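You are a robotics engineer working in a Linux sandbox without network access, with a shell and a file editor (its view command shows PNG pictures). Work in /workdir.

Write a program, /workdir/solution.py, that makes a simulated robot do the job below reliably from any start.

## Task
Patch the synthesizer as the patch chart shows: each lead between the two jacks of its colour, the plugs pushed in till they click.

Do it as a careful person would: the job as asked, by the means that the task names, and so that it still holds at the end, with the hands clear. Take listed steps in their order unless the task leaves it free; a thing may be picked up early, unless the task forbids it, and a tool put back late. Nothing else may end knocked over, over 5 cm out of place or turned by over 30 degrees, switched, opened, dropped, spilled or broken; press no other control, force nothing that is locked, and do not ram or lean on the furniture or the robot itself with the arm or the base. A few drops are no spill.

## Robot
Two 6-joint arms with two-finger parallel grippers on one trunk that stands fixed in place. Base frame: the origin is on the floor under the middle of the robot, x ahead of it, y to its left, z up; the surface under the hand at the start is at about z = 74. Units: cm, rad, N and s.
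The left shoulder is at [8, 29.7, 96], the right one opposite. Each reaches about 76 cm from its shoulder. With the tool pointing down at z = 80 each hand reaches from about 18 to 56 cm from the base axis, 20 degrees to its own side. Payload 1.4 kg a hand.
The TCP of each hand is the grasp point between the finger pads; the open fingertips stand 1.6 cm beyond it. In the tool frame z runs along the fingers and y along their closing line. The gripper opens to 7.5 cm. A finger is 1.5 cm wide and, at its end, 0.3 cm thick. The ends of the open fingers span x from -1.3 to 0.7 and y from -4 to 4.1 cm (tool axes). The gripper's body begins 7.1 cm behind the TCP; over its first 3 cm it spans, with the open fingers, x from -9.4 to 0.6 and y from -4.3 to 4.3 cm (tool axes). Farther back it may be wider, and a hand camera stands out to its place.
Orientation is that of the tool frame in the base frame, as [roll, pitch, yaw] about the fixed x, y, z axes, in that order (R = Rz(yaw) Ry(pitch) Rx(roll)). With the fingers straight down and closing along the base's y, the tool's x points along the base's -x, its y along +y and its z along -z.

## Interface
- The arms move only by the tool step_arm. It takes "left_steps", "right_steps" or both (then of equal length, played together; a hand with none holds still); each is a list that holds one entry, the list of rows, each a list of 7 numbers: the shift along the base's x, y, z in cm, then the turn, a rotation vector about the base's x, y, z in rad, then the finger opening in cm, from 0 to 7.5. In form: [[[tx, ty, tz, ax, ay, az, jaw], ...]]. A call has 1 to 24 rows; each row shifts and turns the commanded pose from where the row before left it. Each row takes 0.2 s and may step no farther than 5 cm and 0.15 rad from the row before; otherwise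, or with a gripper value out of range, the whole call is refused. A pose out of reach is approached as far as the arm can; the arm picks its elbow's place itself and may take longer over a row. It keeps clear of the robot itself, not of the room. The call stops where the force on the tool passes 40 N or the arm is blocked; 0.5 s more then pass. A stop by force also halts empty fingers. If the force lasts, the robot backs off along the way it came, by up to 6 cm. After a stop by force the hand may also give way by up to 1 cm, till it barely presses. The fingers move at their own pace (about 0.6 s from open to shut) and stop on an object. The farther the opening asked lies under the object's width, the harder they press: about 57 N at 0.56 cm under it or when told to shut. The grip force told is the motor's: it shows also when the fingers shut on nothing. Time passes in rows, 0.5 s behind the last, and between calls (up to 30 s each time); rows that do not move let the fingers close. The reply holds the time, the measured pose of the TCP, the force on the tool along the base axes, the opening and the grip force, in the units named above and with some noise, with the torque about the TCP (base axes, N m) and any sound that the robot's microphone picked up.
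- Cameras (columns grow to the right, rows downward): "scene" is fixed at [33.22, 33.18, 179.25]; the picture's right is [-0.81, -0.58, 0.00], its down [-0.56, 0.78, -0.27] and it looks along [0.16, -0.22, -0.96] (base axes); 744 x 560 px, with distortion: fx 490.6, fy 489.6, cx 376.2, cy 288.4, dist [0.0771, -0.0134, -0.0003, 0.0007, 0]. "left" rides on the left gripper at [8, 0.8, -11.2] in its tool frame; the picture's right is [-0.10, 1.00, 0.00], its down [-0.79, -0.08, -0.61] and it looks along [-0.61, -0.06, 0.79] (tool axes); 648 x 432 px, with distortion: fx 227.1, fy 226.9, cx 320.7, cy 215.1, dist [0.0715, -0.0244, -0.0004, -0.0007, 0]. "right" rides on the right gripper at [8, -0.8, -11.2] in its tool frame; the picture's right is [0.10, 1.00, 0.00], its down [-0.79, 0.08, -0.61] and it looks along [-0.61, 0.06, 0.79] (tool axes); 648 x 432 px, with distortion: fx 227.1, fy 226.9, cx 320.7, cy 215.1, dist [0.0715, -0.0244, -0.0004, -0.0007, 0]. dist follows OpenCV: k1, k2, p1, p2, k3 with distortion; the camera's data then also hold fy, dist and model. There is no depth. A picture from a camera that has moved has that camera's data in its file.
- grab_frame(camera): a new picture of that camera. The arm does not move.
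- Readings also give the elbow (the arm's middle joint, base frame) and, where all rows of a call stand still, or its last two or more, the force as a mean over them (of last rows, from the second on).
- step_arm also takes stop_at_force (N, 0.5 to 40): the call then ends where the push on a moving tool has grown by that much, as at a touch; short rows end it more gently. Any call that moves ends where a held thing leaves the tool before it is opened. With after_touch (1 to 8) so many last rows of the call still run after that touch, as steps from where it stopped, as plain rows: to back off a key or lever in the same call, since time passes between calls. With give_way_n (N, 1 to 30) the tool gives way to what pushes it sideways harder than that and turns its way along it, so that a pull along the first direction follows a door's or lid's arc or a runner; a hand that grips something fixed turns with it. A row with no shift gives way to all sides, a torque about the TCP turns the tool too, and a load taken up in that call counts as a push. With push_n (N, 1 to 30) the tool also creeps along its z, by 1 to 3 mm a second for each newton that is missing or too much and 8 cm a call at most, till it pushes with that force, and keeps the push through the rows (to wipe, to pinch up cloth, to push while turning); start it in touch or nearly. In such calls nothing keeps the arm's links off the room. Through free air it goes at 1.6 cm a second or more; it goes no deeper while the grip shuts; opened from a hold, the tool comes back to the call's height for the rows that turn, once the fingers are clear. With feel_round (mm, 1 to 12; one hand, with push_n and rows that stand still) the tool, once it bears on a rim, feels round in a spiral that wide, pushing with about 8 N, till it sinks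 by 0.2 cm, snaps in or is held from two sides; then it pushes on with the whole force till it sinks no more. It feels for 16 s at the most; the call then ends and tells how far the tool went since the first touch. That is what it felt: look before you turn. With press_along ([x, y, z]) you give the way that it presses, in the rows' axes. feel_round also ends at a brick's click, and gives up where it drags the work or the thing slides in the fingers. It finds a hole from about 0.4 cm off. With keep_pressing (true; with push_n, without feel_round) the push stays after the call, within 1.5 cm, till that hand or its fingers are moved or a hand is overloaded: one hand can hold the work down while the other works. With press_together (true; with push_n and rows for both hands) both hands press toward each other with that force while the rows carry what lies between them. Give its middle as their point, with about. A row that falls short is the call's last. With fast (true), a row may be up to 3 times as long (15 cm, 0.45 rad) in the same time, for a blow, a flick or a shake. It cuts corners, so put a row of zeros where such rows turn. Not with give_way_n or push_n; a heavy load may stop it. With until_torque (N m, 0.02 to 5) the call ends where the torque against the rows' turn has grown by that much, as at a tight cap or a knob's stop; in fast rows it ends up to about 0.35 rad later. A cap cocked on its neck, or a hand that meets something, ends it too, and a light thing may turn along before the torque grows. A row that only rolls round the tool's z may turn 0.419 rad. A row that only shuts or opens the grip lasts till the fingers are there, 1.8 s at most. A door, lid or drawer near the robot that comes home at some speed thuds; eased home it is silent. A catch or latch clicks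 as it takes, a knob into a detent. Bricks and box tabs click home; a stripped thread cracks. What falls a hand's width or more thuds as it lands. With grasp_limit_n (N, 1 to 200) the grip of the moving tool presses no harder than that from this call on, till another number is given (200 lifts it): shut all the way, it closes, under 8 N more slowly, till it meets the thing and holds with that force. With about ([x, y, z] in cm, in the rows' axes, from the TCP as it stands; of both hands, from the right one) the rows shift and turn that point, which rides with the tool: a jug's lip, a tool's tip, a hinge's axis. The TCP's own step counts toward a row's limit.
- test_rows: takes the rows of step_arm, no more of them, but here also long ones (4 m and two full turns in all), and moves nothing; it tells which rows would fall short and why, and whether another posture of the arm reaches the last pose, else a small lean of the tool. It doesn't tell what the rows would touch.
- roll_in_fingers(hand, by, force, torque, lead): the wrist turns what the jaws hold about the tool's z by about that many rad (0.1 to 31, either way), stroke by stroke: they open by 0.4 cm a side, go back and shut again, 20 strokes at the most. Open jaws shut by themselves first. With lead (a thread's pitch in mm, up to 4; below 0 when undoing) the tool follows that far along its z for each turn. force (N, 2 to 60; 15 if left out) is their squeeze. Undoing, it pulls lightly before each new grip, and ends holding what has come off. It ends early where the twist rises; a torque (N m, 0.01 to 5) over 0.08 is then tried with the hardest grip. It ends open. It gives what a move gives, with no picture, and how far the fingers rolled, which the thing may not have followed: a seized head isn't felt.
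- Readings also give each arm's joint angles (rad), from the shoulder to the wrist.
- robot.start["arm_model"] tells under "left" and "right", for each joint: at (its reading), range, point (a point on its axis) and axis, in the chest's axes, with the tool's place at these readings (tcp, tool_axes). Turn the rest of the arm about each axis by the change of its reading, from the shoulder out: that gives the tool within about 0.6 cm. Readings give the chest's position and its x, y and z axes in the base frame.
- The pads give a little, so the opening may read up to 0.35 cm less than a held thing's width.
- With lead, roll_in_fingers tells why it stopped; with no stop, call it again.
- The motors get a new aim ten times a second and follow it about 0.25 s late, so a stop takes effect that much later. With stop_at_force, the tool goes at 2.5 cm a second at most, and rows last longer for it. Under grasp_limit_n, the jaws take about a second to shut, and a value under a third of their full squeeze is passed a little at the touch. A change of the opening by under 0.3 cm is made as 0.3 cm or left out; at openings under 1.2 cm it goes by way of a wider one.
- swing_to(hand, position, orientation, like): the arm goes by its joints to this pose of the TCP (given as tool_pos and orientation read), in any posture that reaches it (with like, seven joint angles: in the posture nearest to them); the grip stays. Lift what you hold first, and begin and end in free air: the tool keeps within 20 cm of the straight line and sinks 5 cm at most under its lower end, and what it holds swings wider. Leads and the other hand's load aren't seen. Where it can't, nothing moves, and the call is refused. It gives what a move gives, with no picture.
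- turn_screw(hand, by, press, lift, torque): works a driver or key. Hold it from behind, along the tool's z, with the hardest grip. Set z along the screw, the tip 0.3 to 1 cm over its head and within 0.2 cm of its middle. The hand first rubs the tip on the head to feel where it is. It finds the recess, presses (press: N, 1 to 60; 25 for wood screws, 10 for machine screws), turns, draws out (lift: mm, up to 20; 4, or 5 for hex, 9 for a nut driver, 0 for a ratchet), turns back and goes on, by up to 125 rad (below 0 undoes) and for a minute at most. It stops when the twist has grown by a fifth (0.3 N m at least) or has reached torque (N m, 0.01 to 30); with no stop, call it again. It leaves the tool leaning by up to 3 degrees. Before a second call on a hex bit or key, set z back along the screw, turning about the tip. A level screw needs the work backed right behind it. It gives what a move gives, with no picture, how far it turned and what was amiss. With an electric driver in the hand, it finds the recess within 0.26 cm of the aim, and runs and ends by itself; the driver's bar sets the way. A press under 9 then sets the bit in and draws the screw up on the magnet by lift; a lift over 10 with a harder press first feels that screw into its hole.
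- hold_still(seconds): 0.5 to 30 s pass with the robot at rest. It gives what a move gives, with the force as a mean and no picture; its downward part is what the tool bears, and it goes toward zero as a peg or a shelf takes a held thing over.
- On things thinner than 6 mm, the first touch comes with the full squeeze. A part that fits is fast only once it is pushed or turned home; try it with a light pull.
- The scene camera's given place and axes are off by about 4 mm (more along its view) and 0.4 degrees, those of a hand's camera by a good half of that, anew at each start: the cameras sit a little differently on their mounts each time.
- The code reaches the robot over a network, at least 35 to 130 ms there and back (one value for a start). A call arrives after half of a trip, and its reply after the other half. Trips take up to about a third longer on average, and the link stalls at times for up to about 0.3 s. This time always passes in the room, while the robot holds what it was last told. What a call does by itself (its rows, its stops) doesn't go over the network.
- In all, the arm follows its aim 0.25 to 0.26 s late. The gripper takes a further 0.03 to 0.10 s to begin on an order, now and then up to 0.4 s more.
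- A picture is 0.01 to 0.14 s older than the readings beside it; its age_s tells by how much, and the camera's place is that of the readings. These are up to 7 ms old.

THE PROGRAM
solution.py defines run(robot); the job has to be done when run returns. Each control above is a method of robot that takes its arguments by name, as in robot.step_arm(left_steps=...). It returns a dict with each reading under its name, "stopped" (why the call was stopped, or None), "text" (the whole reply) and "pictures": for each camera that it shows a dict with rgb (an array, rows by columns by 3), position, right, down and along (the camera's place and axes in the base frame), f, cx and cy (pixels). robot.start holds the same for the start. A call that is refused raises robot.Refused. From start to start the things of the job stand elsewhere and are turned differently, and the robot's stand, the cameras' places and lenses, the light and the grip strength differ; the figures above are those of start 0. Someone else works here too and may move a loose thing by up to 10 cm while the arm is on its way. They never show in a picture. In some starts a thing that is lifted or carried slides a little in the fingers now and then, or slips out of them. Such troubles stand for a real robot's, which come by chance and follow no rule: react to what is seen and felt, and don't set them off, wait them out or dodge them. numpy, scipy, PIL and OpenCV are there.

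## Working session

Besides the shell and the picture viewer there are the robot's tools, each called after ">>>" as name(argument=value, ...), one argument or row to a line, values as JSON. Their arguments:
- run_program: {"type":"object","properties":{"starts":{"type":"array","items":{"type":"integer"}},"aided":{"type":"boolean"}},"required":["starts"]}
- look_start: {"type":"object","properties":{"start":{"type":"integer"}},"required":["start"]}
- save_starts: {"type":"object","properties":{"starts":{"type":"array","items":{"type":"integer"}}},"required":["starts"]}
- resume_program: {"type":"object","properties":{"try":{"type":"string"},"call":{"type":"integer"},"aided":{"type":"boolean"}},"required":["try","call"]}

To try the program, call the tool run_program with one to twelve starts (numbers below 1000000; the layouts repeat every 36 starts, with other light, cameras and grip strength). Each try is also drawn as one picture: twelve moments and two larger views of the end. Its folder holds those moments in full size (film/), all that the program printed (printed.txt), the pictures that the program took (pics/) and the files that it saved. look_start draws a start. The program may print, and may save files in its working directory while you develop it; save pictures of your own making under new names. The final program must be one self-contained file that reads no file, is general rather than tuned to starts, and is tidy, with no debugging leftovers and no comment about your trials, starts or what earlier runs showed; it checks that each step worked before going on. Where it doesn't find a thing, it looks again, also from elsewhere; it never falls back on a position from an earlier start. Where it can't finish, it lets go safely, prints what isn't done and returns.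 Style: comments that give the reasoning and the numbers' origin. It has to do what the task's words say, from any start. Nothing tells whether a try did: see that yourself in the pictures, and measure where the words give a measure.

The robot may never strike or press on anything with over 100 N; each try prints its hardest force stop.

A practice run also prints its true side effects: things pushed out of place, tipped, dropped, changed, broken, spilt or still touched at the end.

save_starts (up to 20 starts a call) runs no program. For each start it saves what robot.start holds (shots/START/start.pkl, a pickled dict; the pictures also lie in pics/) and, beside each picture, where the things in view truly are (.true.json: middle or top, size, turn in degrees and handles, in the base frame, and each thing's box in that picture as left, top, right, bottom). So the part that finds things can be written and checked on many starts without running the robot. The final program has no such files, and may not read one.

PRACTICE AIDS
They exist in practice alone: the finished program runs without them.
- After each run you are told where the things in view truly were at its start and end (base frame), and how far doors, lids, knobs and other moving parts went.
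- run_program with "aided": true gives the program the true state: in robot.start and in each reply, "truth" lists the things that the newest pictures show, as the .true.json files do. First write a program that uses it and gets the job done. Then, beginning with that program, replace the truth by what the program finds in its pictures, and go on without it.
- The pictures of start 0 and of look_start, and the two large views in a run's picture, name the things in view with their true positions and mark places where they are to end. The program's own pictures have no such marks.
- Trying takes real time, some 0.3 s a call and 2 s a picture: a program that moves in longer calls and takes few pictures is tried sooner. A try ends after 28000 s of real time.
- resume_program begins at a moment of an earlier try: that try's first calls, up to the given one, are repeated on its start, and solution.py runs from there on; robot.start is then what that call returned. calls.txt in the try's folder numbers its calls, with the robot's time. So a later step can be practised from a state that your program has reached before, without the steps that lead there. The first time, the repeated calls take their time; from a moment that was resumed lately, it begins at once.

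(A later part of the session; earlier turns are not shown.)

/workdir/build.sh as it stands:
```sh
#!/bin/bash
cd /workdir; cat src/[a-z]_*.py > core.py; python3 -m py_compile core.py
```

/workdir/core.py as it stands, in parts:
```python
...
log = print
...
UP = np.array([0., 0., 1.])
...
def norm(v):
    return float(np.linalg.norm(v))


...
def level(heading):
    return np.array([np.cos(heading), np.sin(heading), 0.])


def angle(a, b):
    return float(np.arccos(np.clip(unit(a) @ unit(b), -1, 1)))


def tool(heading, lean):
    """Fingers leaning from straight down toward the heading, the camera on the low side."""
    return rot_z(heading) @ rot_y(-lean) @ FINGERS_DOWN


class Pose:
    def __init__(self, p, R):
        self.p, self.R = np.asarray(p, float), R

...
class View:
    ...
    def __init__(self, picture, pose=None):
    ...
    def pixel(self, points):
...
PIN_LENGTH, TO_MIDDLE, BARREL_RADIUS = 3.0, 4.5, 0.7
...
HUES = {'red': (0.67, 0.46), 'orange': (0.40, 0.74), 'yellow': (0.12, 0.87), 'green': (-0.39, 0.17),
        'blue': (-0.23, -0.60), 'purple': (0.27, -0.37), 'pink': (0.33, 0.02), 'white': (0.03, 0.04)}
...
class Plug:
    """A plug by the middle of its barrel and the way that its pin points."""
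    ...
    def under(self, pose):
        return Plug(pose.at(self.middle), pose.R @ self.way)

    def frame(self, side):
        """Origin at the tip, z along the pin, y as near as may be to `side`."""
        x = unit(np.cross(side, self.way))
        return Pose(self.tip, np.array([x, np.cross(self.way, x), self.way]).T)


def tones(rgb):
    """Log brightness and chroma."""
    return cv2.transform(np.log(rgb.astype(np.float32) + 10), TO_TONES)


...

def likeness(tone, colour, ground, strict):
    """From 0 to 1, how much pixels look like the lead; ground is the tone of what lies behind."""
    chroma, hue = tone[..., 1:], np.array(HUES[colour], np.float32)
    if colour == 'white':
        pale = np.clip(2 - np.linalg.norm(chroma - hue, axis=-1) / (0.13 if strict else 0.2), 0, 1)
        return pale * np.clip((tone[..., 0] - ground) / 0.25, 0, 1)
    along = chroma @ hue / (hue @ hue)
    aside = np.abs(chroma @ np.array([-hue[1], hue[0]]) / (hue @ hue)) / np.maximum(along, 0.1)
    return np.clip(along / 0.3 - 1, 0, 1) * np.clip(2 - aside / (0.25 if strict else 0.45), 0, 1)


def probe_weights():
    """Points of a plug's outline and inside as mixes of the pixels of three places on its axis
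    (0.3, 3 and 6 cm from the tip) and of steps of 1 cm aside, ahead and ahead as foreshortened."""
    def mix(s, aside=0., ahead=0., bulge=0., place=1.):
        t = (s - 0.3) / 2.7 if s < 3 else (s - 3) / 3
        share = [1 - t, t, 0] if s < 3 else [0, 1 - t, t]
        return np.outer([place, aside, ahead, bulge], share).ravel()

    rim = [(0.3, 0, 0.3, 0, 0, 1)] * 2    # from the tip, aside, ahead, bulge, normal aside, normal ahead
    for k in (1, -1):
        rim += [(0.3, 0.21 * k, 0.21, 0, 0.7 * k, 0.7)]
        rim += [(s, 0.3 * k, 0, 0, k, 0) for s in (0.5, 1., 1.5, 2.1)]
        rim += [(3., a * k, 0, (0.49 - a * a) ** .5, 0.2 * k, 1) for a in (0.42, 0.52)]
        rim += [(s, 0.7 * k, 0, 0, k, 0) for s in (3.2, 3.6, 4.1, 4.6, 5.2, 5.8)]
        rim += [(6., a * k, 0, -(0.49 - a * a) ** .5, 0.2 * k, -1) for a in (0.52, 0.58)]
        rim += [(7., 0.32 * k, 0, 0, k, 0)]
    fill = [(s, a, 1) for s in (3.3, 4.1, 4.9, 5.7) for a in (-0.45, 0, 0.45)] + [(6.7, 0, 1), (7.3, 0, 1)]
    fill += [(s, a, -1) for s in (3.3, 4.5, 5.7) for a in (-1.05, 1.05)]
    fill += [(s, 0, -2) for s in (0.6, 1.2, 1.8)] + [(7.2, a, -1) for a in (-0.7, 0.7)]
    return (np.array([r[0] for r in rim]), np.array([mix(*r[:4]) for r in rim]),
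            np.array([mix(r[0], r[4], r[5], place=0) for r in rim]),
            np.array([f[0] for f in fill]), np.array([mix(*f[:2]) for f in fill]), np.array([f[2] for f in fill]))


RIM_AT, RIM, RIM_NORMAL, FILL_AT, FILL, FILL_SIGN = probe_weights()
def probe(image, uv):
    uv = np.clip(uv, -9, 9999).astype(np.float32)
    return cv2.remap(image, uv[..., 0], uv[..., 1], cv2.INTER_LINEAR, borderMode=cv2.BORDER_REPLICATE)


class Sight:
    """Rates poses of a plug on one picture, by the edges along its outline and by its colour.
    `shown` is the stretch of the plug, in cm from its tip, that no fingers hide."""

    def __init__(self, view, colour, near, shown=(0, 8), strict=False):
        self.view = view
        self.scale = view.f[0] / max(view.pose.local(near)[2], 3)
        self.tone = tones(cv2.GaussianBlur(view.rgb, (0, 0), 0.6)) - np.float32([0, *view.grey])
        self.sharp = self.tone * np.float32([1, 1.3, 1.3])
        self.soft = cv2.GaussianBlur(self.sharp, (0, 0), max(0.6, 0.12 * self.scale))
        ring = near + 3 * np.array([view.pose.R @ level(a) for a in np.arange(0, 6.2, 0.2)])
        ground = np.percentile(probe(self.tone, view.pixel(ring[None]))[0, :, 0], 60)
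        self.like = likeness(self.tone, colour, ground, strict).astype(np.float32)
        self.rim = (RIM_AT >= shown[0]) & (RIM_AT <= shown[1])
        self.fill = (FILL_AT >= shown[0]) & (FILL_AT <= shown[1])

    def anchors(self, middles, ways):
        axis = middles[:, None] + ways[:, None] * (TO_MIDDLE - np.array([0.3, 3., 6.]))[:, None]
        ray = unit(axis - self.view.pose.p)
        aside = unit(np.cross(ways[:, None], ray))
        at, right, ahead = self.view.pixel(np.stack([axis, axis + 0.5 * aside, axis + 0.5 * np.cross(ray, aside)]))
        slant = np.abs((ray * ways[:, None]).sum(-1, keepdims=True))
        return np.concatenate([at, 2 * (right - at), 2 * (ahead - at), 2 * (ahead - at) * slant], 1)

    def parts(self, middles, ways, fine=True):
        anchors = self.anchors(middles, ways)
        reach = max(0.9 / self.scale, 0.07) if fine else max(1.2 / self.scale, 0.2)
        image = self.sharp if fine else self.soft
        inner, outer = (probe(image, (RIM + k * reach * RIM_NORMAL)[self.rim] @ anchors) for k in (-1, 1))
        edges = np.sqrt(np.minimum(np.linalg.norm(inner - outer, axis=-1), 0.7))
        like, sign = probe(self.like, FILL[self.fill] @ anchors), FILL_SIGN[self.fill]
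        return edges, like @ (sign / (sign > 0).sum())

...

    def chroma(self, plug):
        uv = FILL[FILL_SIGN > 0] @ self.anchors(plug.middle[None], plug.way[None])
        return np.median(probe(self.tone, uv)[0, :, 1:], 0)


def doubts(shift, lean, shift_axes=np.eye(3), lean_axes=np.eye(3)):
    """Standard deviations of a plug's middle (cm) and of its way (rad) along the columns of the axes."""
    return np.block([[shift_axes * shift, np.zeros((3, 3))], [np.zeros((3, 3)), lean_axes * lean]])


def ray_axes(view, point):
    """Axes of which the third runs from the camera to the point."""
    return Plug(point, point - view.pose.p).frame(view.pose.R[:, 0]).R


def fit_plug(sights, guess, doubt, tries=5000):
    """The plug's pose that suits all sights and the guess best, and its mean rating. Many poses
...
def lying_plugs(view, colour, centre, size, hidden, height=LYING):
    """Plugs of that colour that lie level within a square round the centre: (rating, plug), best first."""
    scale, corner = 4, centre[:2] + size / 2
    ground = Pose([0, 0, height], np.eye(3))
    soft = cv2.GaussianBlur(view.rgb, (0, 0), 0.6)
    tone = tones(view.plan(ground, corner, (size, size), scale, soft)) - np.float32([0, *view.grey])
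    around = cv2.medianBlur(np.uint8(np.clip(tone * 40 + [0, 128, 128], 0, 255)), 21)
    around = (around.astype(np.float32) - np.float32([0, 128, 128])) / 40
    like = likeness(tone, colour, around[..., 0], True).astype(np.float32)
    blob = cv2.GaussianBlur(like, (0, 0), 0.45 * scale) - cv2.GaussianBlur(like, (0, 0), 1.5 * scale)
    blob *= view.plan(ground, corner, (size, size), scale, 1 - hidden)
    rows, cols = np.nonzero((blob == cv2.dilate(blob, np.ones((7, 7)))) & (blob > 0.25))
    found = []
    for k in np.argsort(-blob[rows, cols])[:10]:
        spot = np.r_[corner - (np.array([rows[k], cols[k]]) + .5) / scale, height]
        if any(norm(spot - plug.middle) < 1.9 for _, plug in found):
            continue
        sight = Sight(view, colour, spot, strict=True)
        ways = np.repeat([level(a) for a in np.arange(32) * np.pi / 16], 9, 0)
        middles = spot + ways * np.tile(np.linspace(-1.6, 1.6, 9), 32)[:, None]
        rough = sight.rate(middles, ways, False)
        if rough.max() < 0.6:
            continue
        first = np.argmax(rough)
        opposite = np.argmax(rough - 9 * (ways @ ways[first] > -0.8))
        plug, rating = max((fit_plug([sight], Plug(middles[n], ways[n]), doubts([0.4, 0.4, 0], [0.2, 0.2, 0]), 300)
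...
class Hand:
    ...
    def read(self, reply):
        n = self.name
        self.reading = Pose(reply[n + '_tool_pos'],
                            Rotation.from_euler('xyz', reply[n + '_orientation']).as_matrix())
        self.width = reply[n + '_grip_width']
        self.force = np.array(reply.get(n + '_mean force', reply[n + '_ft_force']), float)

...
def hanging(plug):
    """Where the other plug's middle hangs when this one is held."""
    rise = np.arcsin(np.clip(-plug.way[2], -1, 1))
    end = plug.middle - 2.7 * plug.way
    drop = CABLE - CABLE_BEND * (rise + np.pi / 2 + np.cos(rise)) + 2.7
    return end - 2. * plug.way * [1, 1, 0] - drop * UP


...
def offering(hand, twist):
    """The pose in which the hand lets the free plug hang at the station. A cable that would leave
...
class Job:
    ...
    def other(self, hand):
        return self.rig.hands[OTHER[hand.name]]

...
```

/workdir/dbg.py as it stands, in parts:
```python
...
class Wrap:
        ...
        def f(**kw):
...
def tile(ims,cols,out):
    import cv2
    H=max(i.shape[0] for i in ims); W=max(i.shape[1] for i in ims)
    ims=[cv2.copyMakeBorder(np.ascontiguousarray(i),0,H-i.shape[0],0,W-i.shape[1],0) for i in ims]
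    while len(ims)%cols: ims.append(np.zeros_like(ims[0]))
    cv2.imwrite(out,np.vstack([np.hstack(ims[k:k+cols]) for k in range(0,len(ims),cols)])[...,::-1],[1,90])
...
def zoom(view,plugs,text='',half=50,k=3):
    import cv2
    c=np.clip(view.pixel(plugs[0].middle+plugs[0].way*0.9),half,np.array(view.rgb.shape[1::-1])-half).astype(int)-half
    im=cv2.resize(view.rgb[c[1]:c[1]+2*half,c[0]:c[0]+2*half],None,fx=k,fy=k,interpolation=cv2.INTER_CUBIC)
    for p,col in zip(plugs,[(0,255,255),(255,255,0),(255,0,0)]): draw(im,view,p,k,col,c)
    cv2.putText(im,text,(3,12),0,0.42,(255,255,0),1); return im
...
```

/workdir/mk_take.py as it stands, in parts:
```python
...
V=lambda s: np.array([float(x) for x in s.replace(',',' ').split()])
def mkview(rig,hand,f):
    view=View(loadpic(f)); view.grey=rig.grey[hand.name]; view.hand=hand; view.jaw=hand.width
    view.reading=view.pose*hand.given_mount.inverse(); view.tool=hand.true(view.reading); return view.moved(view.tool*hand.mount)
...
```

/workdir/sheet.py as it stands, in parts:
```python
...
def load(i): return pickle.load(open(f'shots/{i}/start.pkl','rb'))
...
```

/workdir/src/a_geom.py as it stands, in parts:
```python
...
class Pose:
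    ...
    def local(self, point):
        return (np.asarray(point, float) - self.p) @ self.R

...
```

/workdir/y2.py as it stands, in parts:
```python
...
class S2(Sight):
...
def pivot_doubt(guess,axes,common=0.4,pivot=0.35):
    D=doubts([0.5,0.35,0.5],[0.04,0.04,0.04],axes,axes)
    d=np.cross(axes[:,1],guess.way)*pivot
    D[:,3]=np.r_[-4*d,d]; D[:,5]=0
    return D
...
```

View /workdir/v/a.jpg

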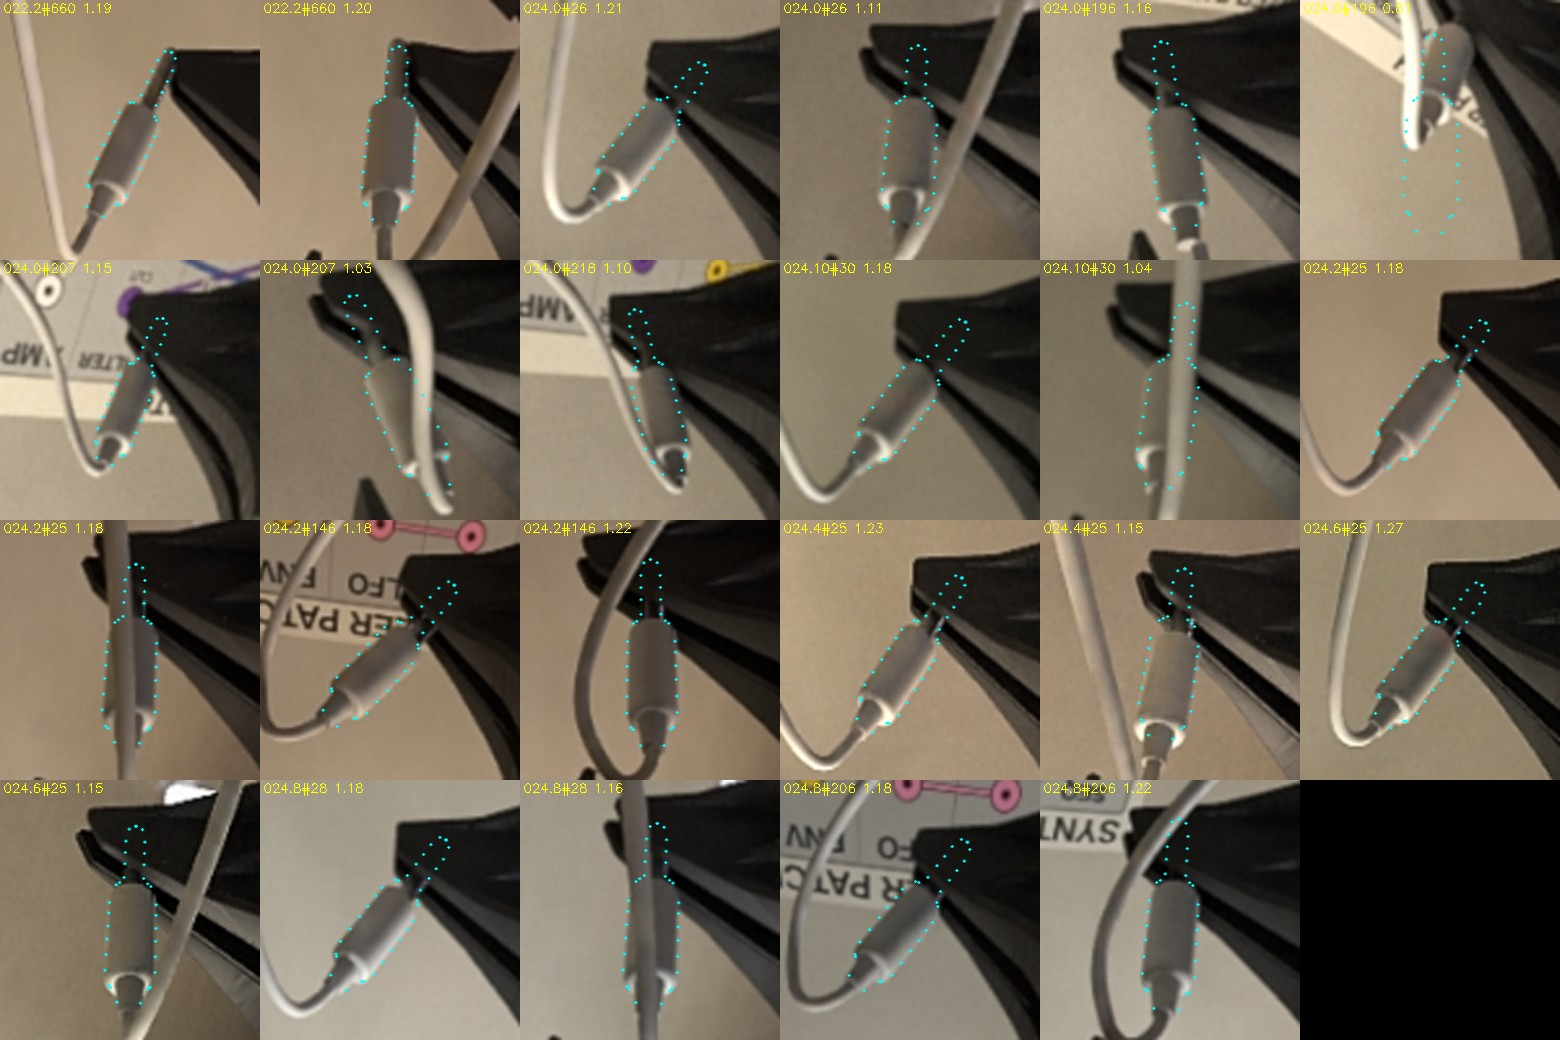

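```bash
cd /workdir && python3 y2.py c | tail -26
```

```text
022.7#162 yel 1.29[-1.61  0.04 -1.13]  -7 1.26[-1.18  0.49 -1.57] -10 old [-0.99  0.45 -1.64]  0.88 [-0.02  0.14 -0.01]
022.7#204 pur 1.30[-0.97  0.12  0.27]   3 1.14[-0.69  0.58 -0.11]   3 old [-0.58  0.61 -0.09]  1.08 [-0.01  0.15  0.  ]
022.7#234 pur 1.23[-0.54 -0.35 -0.22] -20 1.12[-0.51 -0.24 -0.23] -20 old [-0.5  -0.3   0.29]  1.03 [-0.52  0.02 -0.33]
024.1#26 gre 1.27[-0.89  0.61 -0.37]  -0 1.18[-0.61  0.06 -0.81]  -2 old [-0.61  0.02 -0.78]  1.11 [-0.11  0.14 -0.08]
024.1#75 gre 1.29[-1.29  0.34  0.22]  14 1.21[-1.07  0.04 -0.09]  14 old [-0.9   0.01 -0.08]  0.95 [-0.2   0.05 -0.14]
024.11#29 pin 1.17[-0.81  0.04 -0.02]  -2 1.08[-0.48  0.54 -0.45]  -0 old [-0.47  0.64  0.1 ]  1.12 [-0.21 -0.02 -0.15]
024.11#111 pin 1.19[-1.25  0.26  0.15]  12 1.14[-1.04  0.43 -0.06]  12 old [-0.97  0.45 -0.07]  1.11 [ 0.13 -0.03  0.09]
024.3#42 red 1.29[-0.72 -0.2   0.06]  -2 1.15[-0.38  0.17 -0.31]  -2 old [-0.39  0.23 -0.31]  1.17 [-0.09 -0.05 -0.07]
024.5#25 yel 1.23[-0.85 -0.31  0.11]   1 1.18[-0.52  0.42 -0.53]   1 old [-0.5   0.5  -0.55]  1.15 [-0.04 -0.08 -0.03]
024.5#58 yel 1.25[-1.2  -0.4  -0.02]   1 1.14[-0.71  0.17 -0.59]   1 old [-0.63  0.2  -0.69]  1.05 [-0.08 -0.11 -0.06]
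024.7#26 blu 1.31[-0.92 -0.03 -0.15]  -1 1.23[-0.63  0.5  -0.61]  -1 old [-0.62  0.54 -0.6 ]  0.98 [0.02 0.11 0.02]
024.7#67 blu 1.31[-0.97 -0.23 -0.16]  -1 1.21[-0.75  0.11 -0.45]  -0 old [-0.67  0.11 -0.4 ]  1.07 [0.   0.08 0.01]
024.9#27 pur 1.29[-0.47 -0.24  0.26]   1 1.17[-0.15  0.35 -0.22]   1 old [-0.16  0.37  0.26]  1.09 [-0.4  -0.1  -0.27]
024.9#187 pur 1.30[-0.65 -0.3   0.46]   1 1.17[-0.46  0.03  0.13]   1 old [-0.35  0.1   0.07]  1.04 [ 0.01 -0.1   0.  ]
025.0#28 gre 1.25[0.06 0.25 0.51]  -2 1.19[ 0.13 -0.    0.32]  -3 old [0.1  0.01 0.7 ]  1.07 [-0.31  0.03 -0.21]
025.1#26 gre 1.28[-0.98  0.63 -0.37]  -2 1.17[-0.68  0.06 -0.81]  -3 old [-0.67 -0.   -0.82]  1.0 [-0.06  0.05 -0.05]
025.10#26 pin 1.07[-0.86 -0.47  0.33]   1 0.98[-0.75 -0.67  0.15]   2 old [-0.79 -0.6   0.63]  1.07 [-0.31  0.08 -0.21]
025.11#29 pin 1.16[-0.82  0.04  0.16]  -3 1.11[-0.57  0.42 -0.23]  -2 old [-0.57  0.44 -0.22]  1.14 [ 0.07 -0.01  0.05]
025.2#26 red 1.33[-0.8   0.14  0.09]  -0 1.28[-0.64 -0.23 -0.25]  -0 old [-0.63 -0.27 -0.26]  1.14 [-0.08  0.05 -0.06]
025.3#41 red 1.28[-0.4  -0.22 -0.02]  -2 1.17[-0.12  0.1  -0.32]  -3 old [-0.12  0.13 -0.34]  1.12 [-0.03 -0.04 -0.02]
025.4#25 yel 1.31[-0.65 -0.15 -0.23]   0 1.21[-0.64 -0.15 -0.22]   0 old [-0.62 -0.13 -0.26]  1.15 [0.09 0.15 0.07]
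025.5#25 yel 1.23[-0.65 -0.3   0.33]   1 1.14[-0.4   0.26 -0.13]   1 old [-0.37  0.35  0.27]  1.15 [-0.39 -0.13 -0.26]
025.6#25 blu 1.31[-0.56 -0.19  0.11]  -0 1.15[-0.39  0.12 -0.1 ]   0 old [-0.4   0.18 -0.09]  1.08 [0.12 0.16 0.09]
025.7#26 blu 1.31[-0.94 -0.04 -0.12]  -1 1.24[-0.68  0.5  -0.57]  -1 old [-0.68  0.55 -0.57]  0.87 [-0.07  0.11 -0.03]
025.8#41 pur 1.29[-1.06  0.15  0.03]  -3 1.10[-0.11 -0.69 -0.82]  -3 old [-0.13 -0.83 -0.96]  1.05 [-0.07 -0.04 -0.05]
025.9#27 pur 1.29[-0.42 -0.14  0.19]  -1 1.17[-0.25  0.17 -0.07]  -1 old [-0.28  0.14 -0.14]  1.07 [-0.11 -0.02 -0.07]
```

View /workdir/v/a.jpg

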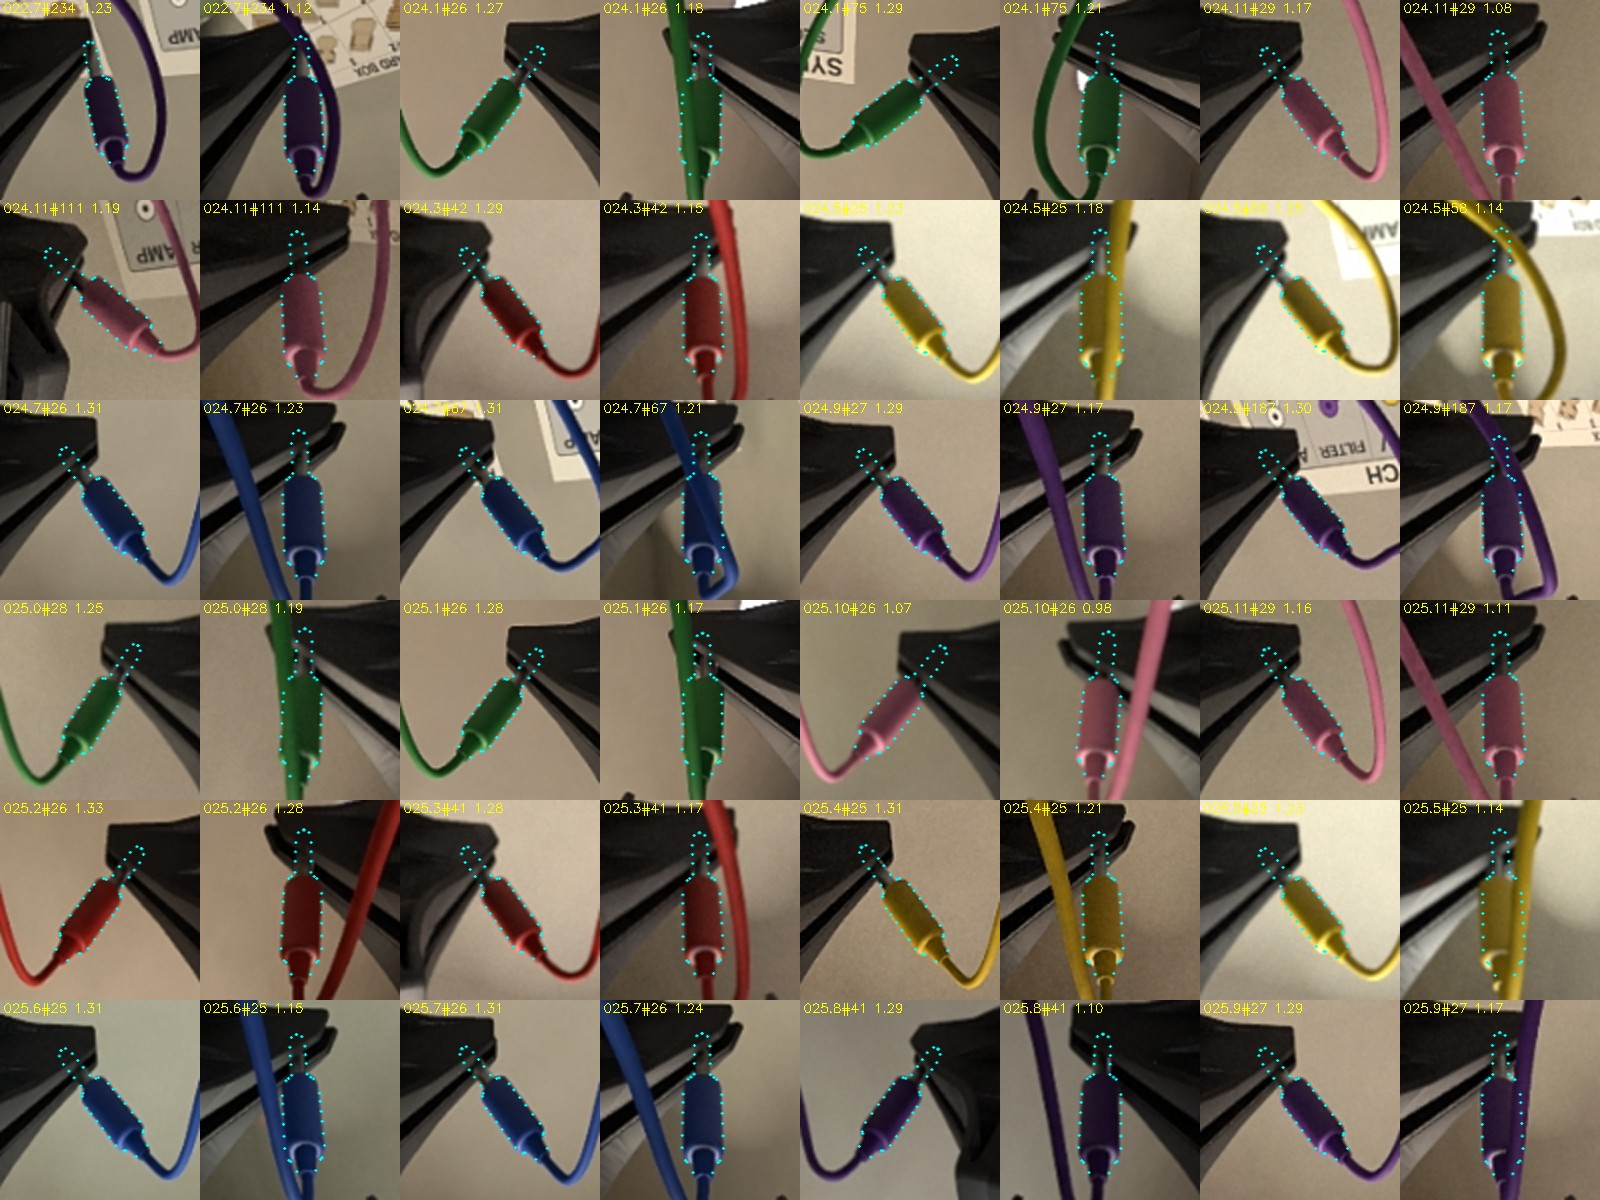

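```bash
cd /workdir && cat > y3.py <<'E'
import y2
from y2 import *
C=[c for c in pickle.load(open('data/takes.pkl','rb')) if c['colour']=='white' and len(c['views'])==2 and '#196' not in c['name']]
print([c['name'] for c in C])
ref=None
for dark,sh,cap in ((1.05,2.5,0.25),(0.85,2.5,0.25),(0.7,2.5,0.25),(1.05,3.1,0.25),(0.85,3.1,0.25),(0.85,3.1,0.15),(0.85,2.5,0.15),(0.85,2.5,0.4)):
    y2.DARK=dark; y2.CAP=cap; o=[]
    for c in C:
        H=c['holder']; g=c['held'].under(H)
        p,r=fit_plug([S2(v,c['colour'],g.middle,(sh,8)) for v in c['views']],g,pivot_doubt(g,H.R),5000)
        o.append(np.r_[g.frame(H.R[:,1]).local(p.middle)+[0,0,4.5],r])
    o=np.array(o); print(dark,sh,cap,'z',o[:,2],'y',o[:,1],'r',o[:,3].min().round(2))
E
python3 y3.py
```

```text
['022.2#660', '024.0#26', '024.0#207', '024.10#30', '024.2#25', '024.2#146', '024.4#25', '024.6#25', '024.8#28', '024.8#206']
1.05 2.5 0.25 z [-0.22  0.19  0.18  0.16 -0.43 -0.03  0.42  0.35 -0.61  0.31] y [ 0.12 -0.35  0.12 -0.78 -0.29 -0.41 -0.3   0.09 -0.79 -0.39] r 1.03
0.85 2.5 0.25 z [-0.27  0.19  0.19  0.16 -0.42 -0.02  0.59  0.29 -0.62  0.31] y [ 0.06 -0.33  0.13 -0.78 -0.28 -0.4  -0.13  0.09 -0.79 -0.34] r 1.0
0.7 2.5 0.25 z [-0.3   0.2   0.18  0.16 -0.46 -0.03  0.4   0.26 -0.66  0.19] y [ 0.04 -0.33  0.14 -0.78 -0.3  -0.42 -0.27  0.07 -0.85 -0.44] r 0.78
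1.05 3.1 0.25 z [ 0.13  0.11  0.44  0.22 -0.4  -0.01  0.42  0.34 -0.27  0.32] y [ 0.04 -0.38 -0.17 -0.63 -0.27 -0.36 -0.29  0.08 -0.83 -0.39] r 1.02
0.85 3.1 0.25 z [ 0.06  0.13  0.18  0.22 -0.39  0.02  0.42  0.31 -0.52  0.34] y [ 0.04 -0.36  0.12 -0.63 -0.27 -0.36 -0.29  0.07 -0.83 -0.35] r 1.02
0.85 3.1 0.15 z [ 0.06  0.31 -0.22  0.2  -0.33  0.03  0.44  0.41 -0.58  0.3 ] y [ 0.03 -0.33 -0.13 -0.65 -0.24 -0.36 -0.3   0.03 -0.81 -0.37] r 1.08
0.85 2.5 0.15 z [-0.28  0.21 -0.19  0.1  -0.41  0.02  0.4   0.34 -0.66  0.31] y [ 0.04 -0.36 -0.12 -0.78 -0.29 -0.37 -0.31  0.11 -0.81 -0.35] r 1.04
0.85 2.5 0.4 z [-0.19  0.26  0.19  0.16 -0.41 -0.04  0.46  0.31 -0.28  0.28] y [ 0.14 -0.35  0.12 -0.79 -0.27 -0.42 -0.29  0.08 -0.81 -0.37] r 0.91
```

```bash
cd /workdir && cp -r src old/src_ctx4 && python3 - <<'E'
import re
s=open('src/c_plug.py').read()
a=s.index('def likeness'); b=s.index('def probe_weights')
s=s[:a]+'''def likeness(tone, colour, ground, lying):
    """From 0 to 1, how much pixels look like the lead; ground is the tone of what lies behind.
    White shows bright on the table; seen from below, it is a grey that is just unlike the wall."""
    chroma, hue = tone[..., 1:], np.array(HUES[colour], np.float32)
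    if colour == 'white' and lying:
        pale = np.clip(2 - np.linalg.norm(chroma - hue, axis=-1) / 0.13, 0, 1)
        return pale * np.clip((tone - ground)[..., 0] / 0.25, 0, 1)
    if colour == 'white':
        unlike = np.linalg.norm((tone - ground) * np.float32([1, 2, 2]), axis=-1)
        return not_dark(tone, ground) * np.clip(unlike / 0.15 - 0.3, 0, 1)
    along = chroma @ hue / (hue @ hue)
    aside = np.abs(chroma @ np.array([-hue[1], hue[0]]) / (hue @ hue)) / np.maximum(along, 0.1)
    return np.clip(along / 0.3 - 1, 0, 1) * np.clip(2 - aside / (0.25 if lying else 0.45), 0, 1)


def not_dark(tone, ground):
    """1 for what is as bright as the white plug's shaded side, 0 for the black fingers."""
    return np.clip((tone - ground)[..., 0] / 0.2 + 4.5, 0, 1)


'''+s[b:]
a=s.index('    def __init__(self, view, colour, near'); b=s.index('        self.rim = (RIM_AT')
s=s[:a]+'''    def __init__(self, view, colour, near, shown=(0, 8), lying=False):
        self.view = view
        self.scale = view.f[0] / max(view.pose.local(near)[2], 3)
        self.tone = tones(cv2.GaussianBlur(view.rgb, (0, 0), 0.6)) - np.float32([0, *view.grey])
        self.sharp = self.tone * np.float32([1, 1.3, 1.3])
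        self.soft = cv2.GaussianBlur(self.sharp, (0, 0), max(0.6, 0.12 * self.scale))
        ring = near + np.array([r * view.pose.R @ level(a) for a in np.arange(0, 6.2, 0.2) for r in (2.5, 4)])
        around = probe(self.tone, view.pixel(ring[None]))[0]
        ground = np.median(around[around[:, 0] > np.percentile(around[:, 0], 70) - 0.4], 0)
        self.like = likeness(self.tone, colour, ground, lying).astype(np.float32)
        # In the air, the barrel's edges count only where its colour lies inside them, lest
        # the outline cling to a finger's; the white one's faint edges count in full.
        faint = colour == 'white' and not lying
        self.own = np.ones_like(self.like) if lying else not_dark(self.tone, ground) if faint else self.like
        self.full_edge = 0.25 if faint else 0.7
'''+s[b:]
s=s.replace('''        edges = np.sqrt(np.minimum(np.linalg.norm(inner - outer, axis=-1), 0.7))
''','''        edges = np.sqrt(0.7 * np.minimum(np.linalg.norm(inner - outer, axis=-1) / self.full_edge, 1))
        own = probe(self.own, (RIM - max(0.15, reach) * RIM_NORMAL)[self.rim] @ anchors)
        edges *= np.where(RIM_AT[self.rim] < PIN_LENGTH, 1, 0.2 + 0.8 * own)
''')
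open('src/c_plug.py','w').write(s)
s=open('src/d_table.py').read()
s=s.replace("likeness(tone, colour, around[..., 0], True)","likeness(tone, colour, around, True)").replace("strict=True","lying=True")
open('src/d_table.py','w').write(s)
E
./build.sh; cat > y4.py <<'E'
import re,sys,pickle,glob,numpy as np
from dbg import *
from core import *
from mk_take import mkview,V
ims=[]; rows=[]
for d in sorted(glob.glob('runs/02[45]_start*')):
    L=open(d+'/log.txt').read().split('\n'); pics=[f for f in sorted(glob.glob(d+'/pics/*.png')) if '/000_' not in f]; g=-1
    for i,l in enumerate(L):
        if l.startswith('STATE'): c=l.split()[1]; n=int(l.split()[2]); first=True
        if 'grab_frame' in l: g+=1
        if l.startswith('locate') and first:
            first=False
            if (c=='white')!=(sys.argv[1]=='w'): continue
            _,job=pickle.load(open(f'{d}/st/{n}.pkl','rb')); rig=job.rig
            holder=[h for h in job.hands if h.hold][0]; hand=job.other(holder)
            pose=offering(holder,(0,0.7,-0.7)[job.troubles%3]); guess=Plug(hanging(holder.plug.under(pose))+2.5*UP,-UP)
            views=[mkview(rig,hand,f) for f in pics[g-1:g+1]]
            p,r=fit_plug([Sight(v,c,guess.middle) for v in views],guess,doubts([2.5,2.5,2],[0.35,0.35,0]),20000)
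            tip,way=[V(x) for x in re.findall(r'\[([^]]*)\]',l)]
            away=Plug(guess.middle+[0,0,-14],-UP)
            r0=fit_plug([Sight(v,c,away.middle) for v in views],away,doubts([2.5,2.5,2],[0.35,0.35,0]),20000)[1]
            print(d[5:8],d.split('start')[1],n,c[:3],l.split()[1],'%.2f'%r,'d %.2f %.0f'%(norm(p.tip-tip),np.degrees(angle(p.way,way))),'none %.2f'%r0,end=' | ' if len(ims)%4==0 else '\n')
            for v in views: ims.append(zoom(v,[p],'%.2f'%r,50,2))
tile(ims[:48],8,'v/a.jpg')
E
python3 y4.py c; echo; python3 y4.py w
```

```text
024 1 9 gre 1.14 1.05 d 0.12 1 none 0.23 | 024 1 35 gre 1.2 1.15 d 0.02 0 none 0.24
024 11 11 pin 1.18 1.17 d 0.02 0 none 0.17 | 024 11 37 pin 1.19 1.19 d 0.02 0 none 0.16
024 3 9 red 1.26 1.25 d 0.01 0 none 0.29 | 024 3 26 red 1.19 1.17 d 0.04 0 none 0.28
024 3 51 red 1.22 1.21 d 0.01 0 none 0.24 | 024 5 8 yel 1.16 1.15 d 0.03 0 none 0.15
024 5 34 yel 1.13 1.12 d 0.08 1 none 0.16 | 024 7 9 blu 1.16 1.14 d 0.09 1 none 0.18
024 7 36 blu 1.2 1.20 d 0.01 0 none 0.17 | 024 9 10 pur 1.18 1.14 d 0.03 0 none 0.16
024 9 36 pur 1.19 1.18 d 0.01 0 none 0.15 | 025 0 11 gre 1.19 1.17 d 0.03 0 none 0.26
025 0 36 gre 1.17 1.13 d 0.03 0 none 0.24 | 025 1 9 gre 1.16 1.11 d 0.05 0 none 0.22
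025 1 34 gre 1.21 1.16 d 0.04 0 none 0.27 | 025 10 9 pin 1.03 1.03 d 0.00 0 none 0.23
025 10 35 pin 1.04 1.04 d 0.02 0 none 0.36 | 025 11 11 pin 1.22 1.22 d 0.03 1 none 0.17
025 11 37 pin 1.17 1.16 d 0.02 0 none 0.17 | 025 2 9 red 1.17 1.16 d 0.02 0 none 0.33
025 2 34 red 1.2 1.19 d 0.02 0 none 0.33 | 025 3 9 red 1.26 1.24 d 0.04 0 none 0.28
025 3 26 red 1.19 1.18 d 0.01 0 none 0.27 | 025 3 50 red 1.19 1.17 d 0.02 0 none 0.29
025 4 8 yel 1.22 1.20 d 0.03 0 none 0.37 | 025 4 34 yel 1.23 1.23 d 0.01 0 none 0.30
025 5 8 yel 1.15 1.14 d 0.01 0 none 0.15 | 025 5 34 yel 1.13 1.12 d 0.07 1 none 0.14
025 6 8 blu 1.27 1.24 d 0.02 0 none 0.18 | 025 6 34 blu 1.26 1.23 d 0.01 0 none 0.18
025 7 8 blu 1.15 1.11 d 0.40 4 none 0.17 | 025 7 34 blu 1.19 1.18 d 0.03 1 none 0.17
025 8 8 pur 1.23 1.07 d 0.12 2 none 0.18 | 025 8 26 pur 1.19 1.18 d 0.03 1 none 0.26
025 8 49 pur 1.16 1.16 d 0.02 0 none 0.26 | 025 9 10 pur 1.21 1.19 d 0.04 0 none 0.16
025 9 35 pur 1.17 1.16 d 0.03 0 none 0.18 | 
024 0 9 whi 0.72 0.97 d 0.04 1 none 0.81 | 024 0 34 whi 0.84 0.97 d 0.07 0 none 0.86
024 10 10 whi 0.66 0.81 d 1.68 18 none 0.79 | 024 10 39 whi 0.69 0.98 d 0.37 3 none 0.85
024 2 8 whi 0.84 0.98 d 0.78 9 none 0.82 | 024 2 35 whi 0.75 1.00 d 0.93 13 none 0.80
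024 4 8 whi 0.75 0.89 d 0.20 3 none 0.94 | 024 4 34 whi 0.87 1.10 d 0.06 2 none 0.92
024 6 8 whi 0.74 0.91 d 0.54 3 none 0.84 | 024 6 34 whi 0.88 1.00 d 0.16 1 none 0.86
024 8 8 whi 0.92 0.99 d 0.71 8 none 0.84 | 024 8 37 whi 0.79 1.01 d 0.03 1 none 0.81
```

View /workdir/v/a.jpg

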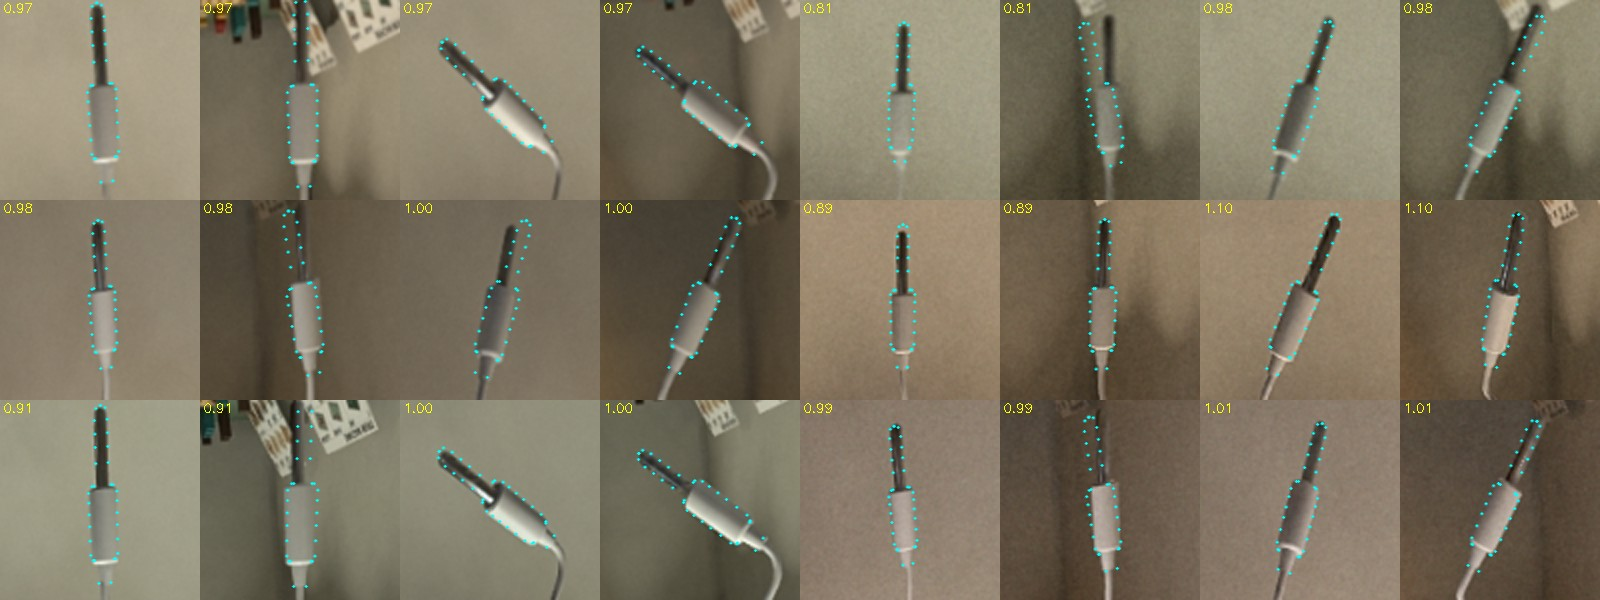

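```bash
cd /workdir && cp old/src_ctx4/c_plug.py src/c_plug.py && cp old/src_ctx4/d_table.py src/d_table.py && python3 - <<'E'
s=open('src/c_plug.py').read()
a=s.index('class Sight'); b=s.index('    def anchors')
s=s[:a]+'''class Sight:
    """Rates poses of a plug on one picture, by the edges along its outline and by its colour."""
    rim = fill = slice(None)    # the probes in use
    full_edge = 0.7             # the contrast from which an edge counts in full

    def __init__(self, view, colour, near, strict=False):
        self.view = view
        self.scale = view.f[0] / max(view.pose.local(near)[2], 3)
        self.tone = tones(cv2.GaussianBlur(view.rgb, (0, 0), 0.6)) - np.float32([0, *view.grey])
        self.sharp = self.tone * np.float32([1, 1.3, 1.3])
        self.soft = cv2.GaussianBlur(self.sharp, (0, 0), max(0.6, 0.12 * self.scale))
        ring = near + 3 * np.array([view.pose.R @ level(a) for a in np.arange(0, 6.2, 0.1)])
        self.around = probe(self.tone, view.pixel(ring[None]))[0]
        self.like = likeness(self.tone, colour, np.percentile(self.around[:, 0], 60), strict).astype(np.float32)

'''+s[b:]
a=s.index('    def parts'); b=s.index('    def chroma')
s=s[:a]+'''    def edges(self, anchors, fine):
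        reach = max(0.9 / self.scale, 0.07) if fine else max(1.2 / self.scale, 0.2)
        image = self.sharp if fine else self.soft
        inner, outer = (probe(image, (RIM + k * reach * RIM_NORMAL)[self.rim] @ anchors) for k in (-1, 1))
        return np.sqrt(0.7 * np.minimum(np.linalg.norm(inner - outer, axis=-1) / self.full_edge, 1))

    def rate(self, middles, ways, fine=True):
        anchors, sign = self.anchors(middles, ways), FILL_SIGN[self.fill]
        colour = probe(self.like, FILL[self.fill] @ anchors) @ (sign / (sign > 0).sum())
        return self.edges(anchors, fine).mean(1) + 0.5 * colour

'''+s[b:]
s=s.replace('''def doubts(''','''class HeldSight(Sight):
    """For a plug between fingers; `shown` is the stretch, in cm from its tip, that they leave free."""

    def __init__(self, view, colour, near, shown):
        super().__init__(view, colour, near)
        self.rim = (RIM_AT >= shown[0]) & (RIM_AT <= shown[1])
        self.fill = (FILL_AT >= shown[0]) & (FILL_AT <= shown[1])
        self.own = self.like
        if colour == 'white':
            # Its shaded side is a grey with faint edges: lighter than the fingers, unlike the wall.
            light = self.around[:, 0] > np.percentile(self.around[:, 0], 70) - 0.4
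            apart = self.tone - np.median(self.around[light], 0)
            self.own, self.full_edge = np.clip(apart[..., 0] / 0.2 + 4.5, 0, 1), 0.25
            self.like = self.own * np.clip(np.linalg.norm(apart * np.float32([1, 2, 2]), axis=-1) / 0.15 - 0.3, 0, 1)

    def edges(self, anchors, fine):
        """The barrel's edges count only with its colour inside them, lest they cling to a finger's."""
        own = probe(self.own, (RIM - (0.15 if fine else 0.2) * RIM_NORMAL)[self.rim] @ anchors)
        return super().edges(anchors, fine) * np.where(RIM_AT[self.rim] < PIN_LENGTH, 1, 0.2 + 0.8 * own)


def doubts(''',1)
open('src/c_plug.py','w').write(s)
E
./build.sh; cat > y5.py <<'E'
import re,sys,pickle,glob,numpy as np
from dbg import *
from core import *
from mk_take import mkview,V
ims=[]
for d in sorted(glob.glob('runs/02[45]_start*')):
    L=open(d+'/log.txt').read().split('\n'); pics=[f for f in sorted(glob.glob(d+'/pics/*.png')) if '/000_' not in f]; g=-1
    for i,l in enumerate(L):
        if l.startswith('STATE'): c=l.split()[1]; n=int(l.split()[2]); first=True
        if 'grab_frame' in l: g+=1
        if l.startswith('slide') and first:
            first=False
            if c!='white' and '025' not in d: continue
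            _,job=pickle.load(open(f'{d}/st/{n}.pkl','rb')); rig=job.rig
            hand=[h for h in job.hands if h.hold=='barrel'][0]
            if job.doubted: continue
            v=mkview(rig,hand,pics[g]); guess=hand.plug.under(v.tool)
            p,r=fit_plug([HeldSight(v,c,guess.middle,(0,6.2))],guess,doubts([0.25,0.25,0],[0,0,0],ray_axes(v,guess.middle)),500)
            print(d[5:8],d.split('start')[1],n,c[:3],l[5:],'%.2f'%r,(p.middle-guess.middle)@v.tool.R)
            ims.append(zoom(v,[p],'%s %d %.2f'%(d.split('start')[1],n,r),45,2.8))
tile(ims,6,'v/a.jpg')
E
python3 y5.py
```

```text
024 0 46 whi  0.57 [-0.22  0.05 -0.15] 0.60 [-0.16  0.15 -0.11]
024 10 52 whi  0.58 [0.22 0.05 0.15] 0.49 [0.19 0.11 0.12]
024 2 48 whi  0.53 [-0.43  0.03 -0.29] 0.64 [-0.02 -0.14  0.  ]
024 2 156 whi  0.91 [-0.15  0.09 -0.11] 0.81 [-0.03  0.23 -0.04]
024 4 48 whi  0.56 [-0.48  0.   -0.32] 0.70 [-0.37 -0.31 -0.23]
024 6 47 whi  0.56 [-0.18 -0.08 -0.12] 0.47 [-0.3  -0.07 -0.2 ]
024 8 52 whi  0.44 [-0.12  0.26 -0.09] 0.52 [-0.02 -0.16 -0.01]
024 8 215 whi  0.53 [-0.38  0.08 -0.28] 0.56 [0.07 0.28 0.03]
025 0 48 gre  1.07 [-0.31  0.03 -0.21] 1.04 [-0.4   0.   -0.27]
025 1 46 gre  1.0 [-0.06  0.05 -0.05] 0.87 [-0.11  0.13 -0.08]
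025 10 48 pin  1.07 [-0.31  0.08 -0.21] 1.07 [-0.31  0.08 -0.21]
025 11 49 pin  1.14 [ 0.07 -0.01  0.05] 1.13 [ 0.07 -0.01  0.05]
025 2 46 red  1.14 [-0.08  0.05 -0.06] 1.08 [-0.08  0.05 -0.06]
025 3 65 red  1.12 [-0.03 -0.04 -0.02] 1.03 [-0.02 -0.04 -0.02]
025 4 46 yel  1.15 [0.09 0.15 0.07] 1.05 [0.12 0.14 0.09]
025 5 46 yel  1.15 [-0.39 -0.13 -0.26] 1.14 [-0.39 -0.13 -0.26]
025 6 46 blu  1.08 [0.12 0.16 0.09] 0.99 [0.13 0.14 0.09]
025 7 46 blu  0.87 [-0.07  0.11 -0.03] 0.75 [-0.07  0.09 -0.04]
025 8 63 pur  1.05 [-0.07 -0.04 -0.05] 1.05 [-0.06 -0.05 -0.04]
025 9 47 pur  1.07 [-0.11 -0.02 -0.07] 1.03 [-0.07 -0.01 -0.05]
```

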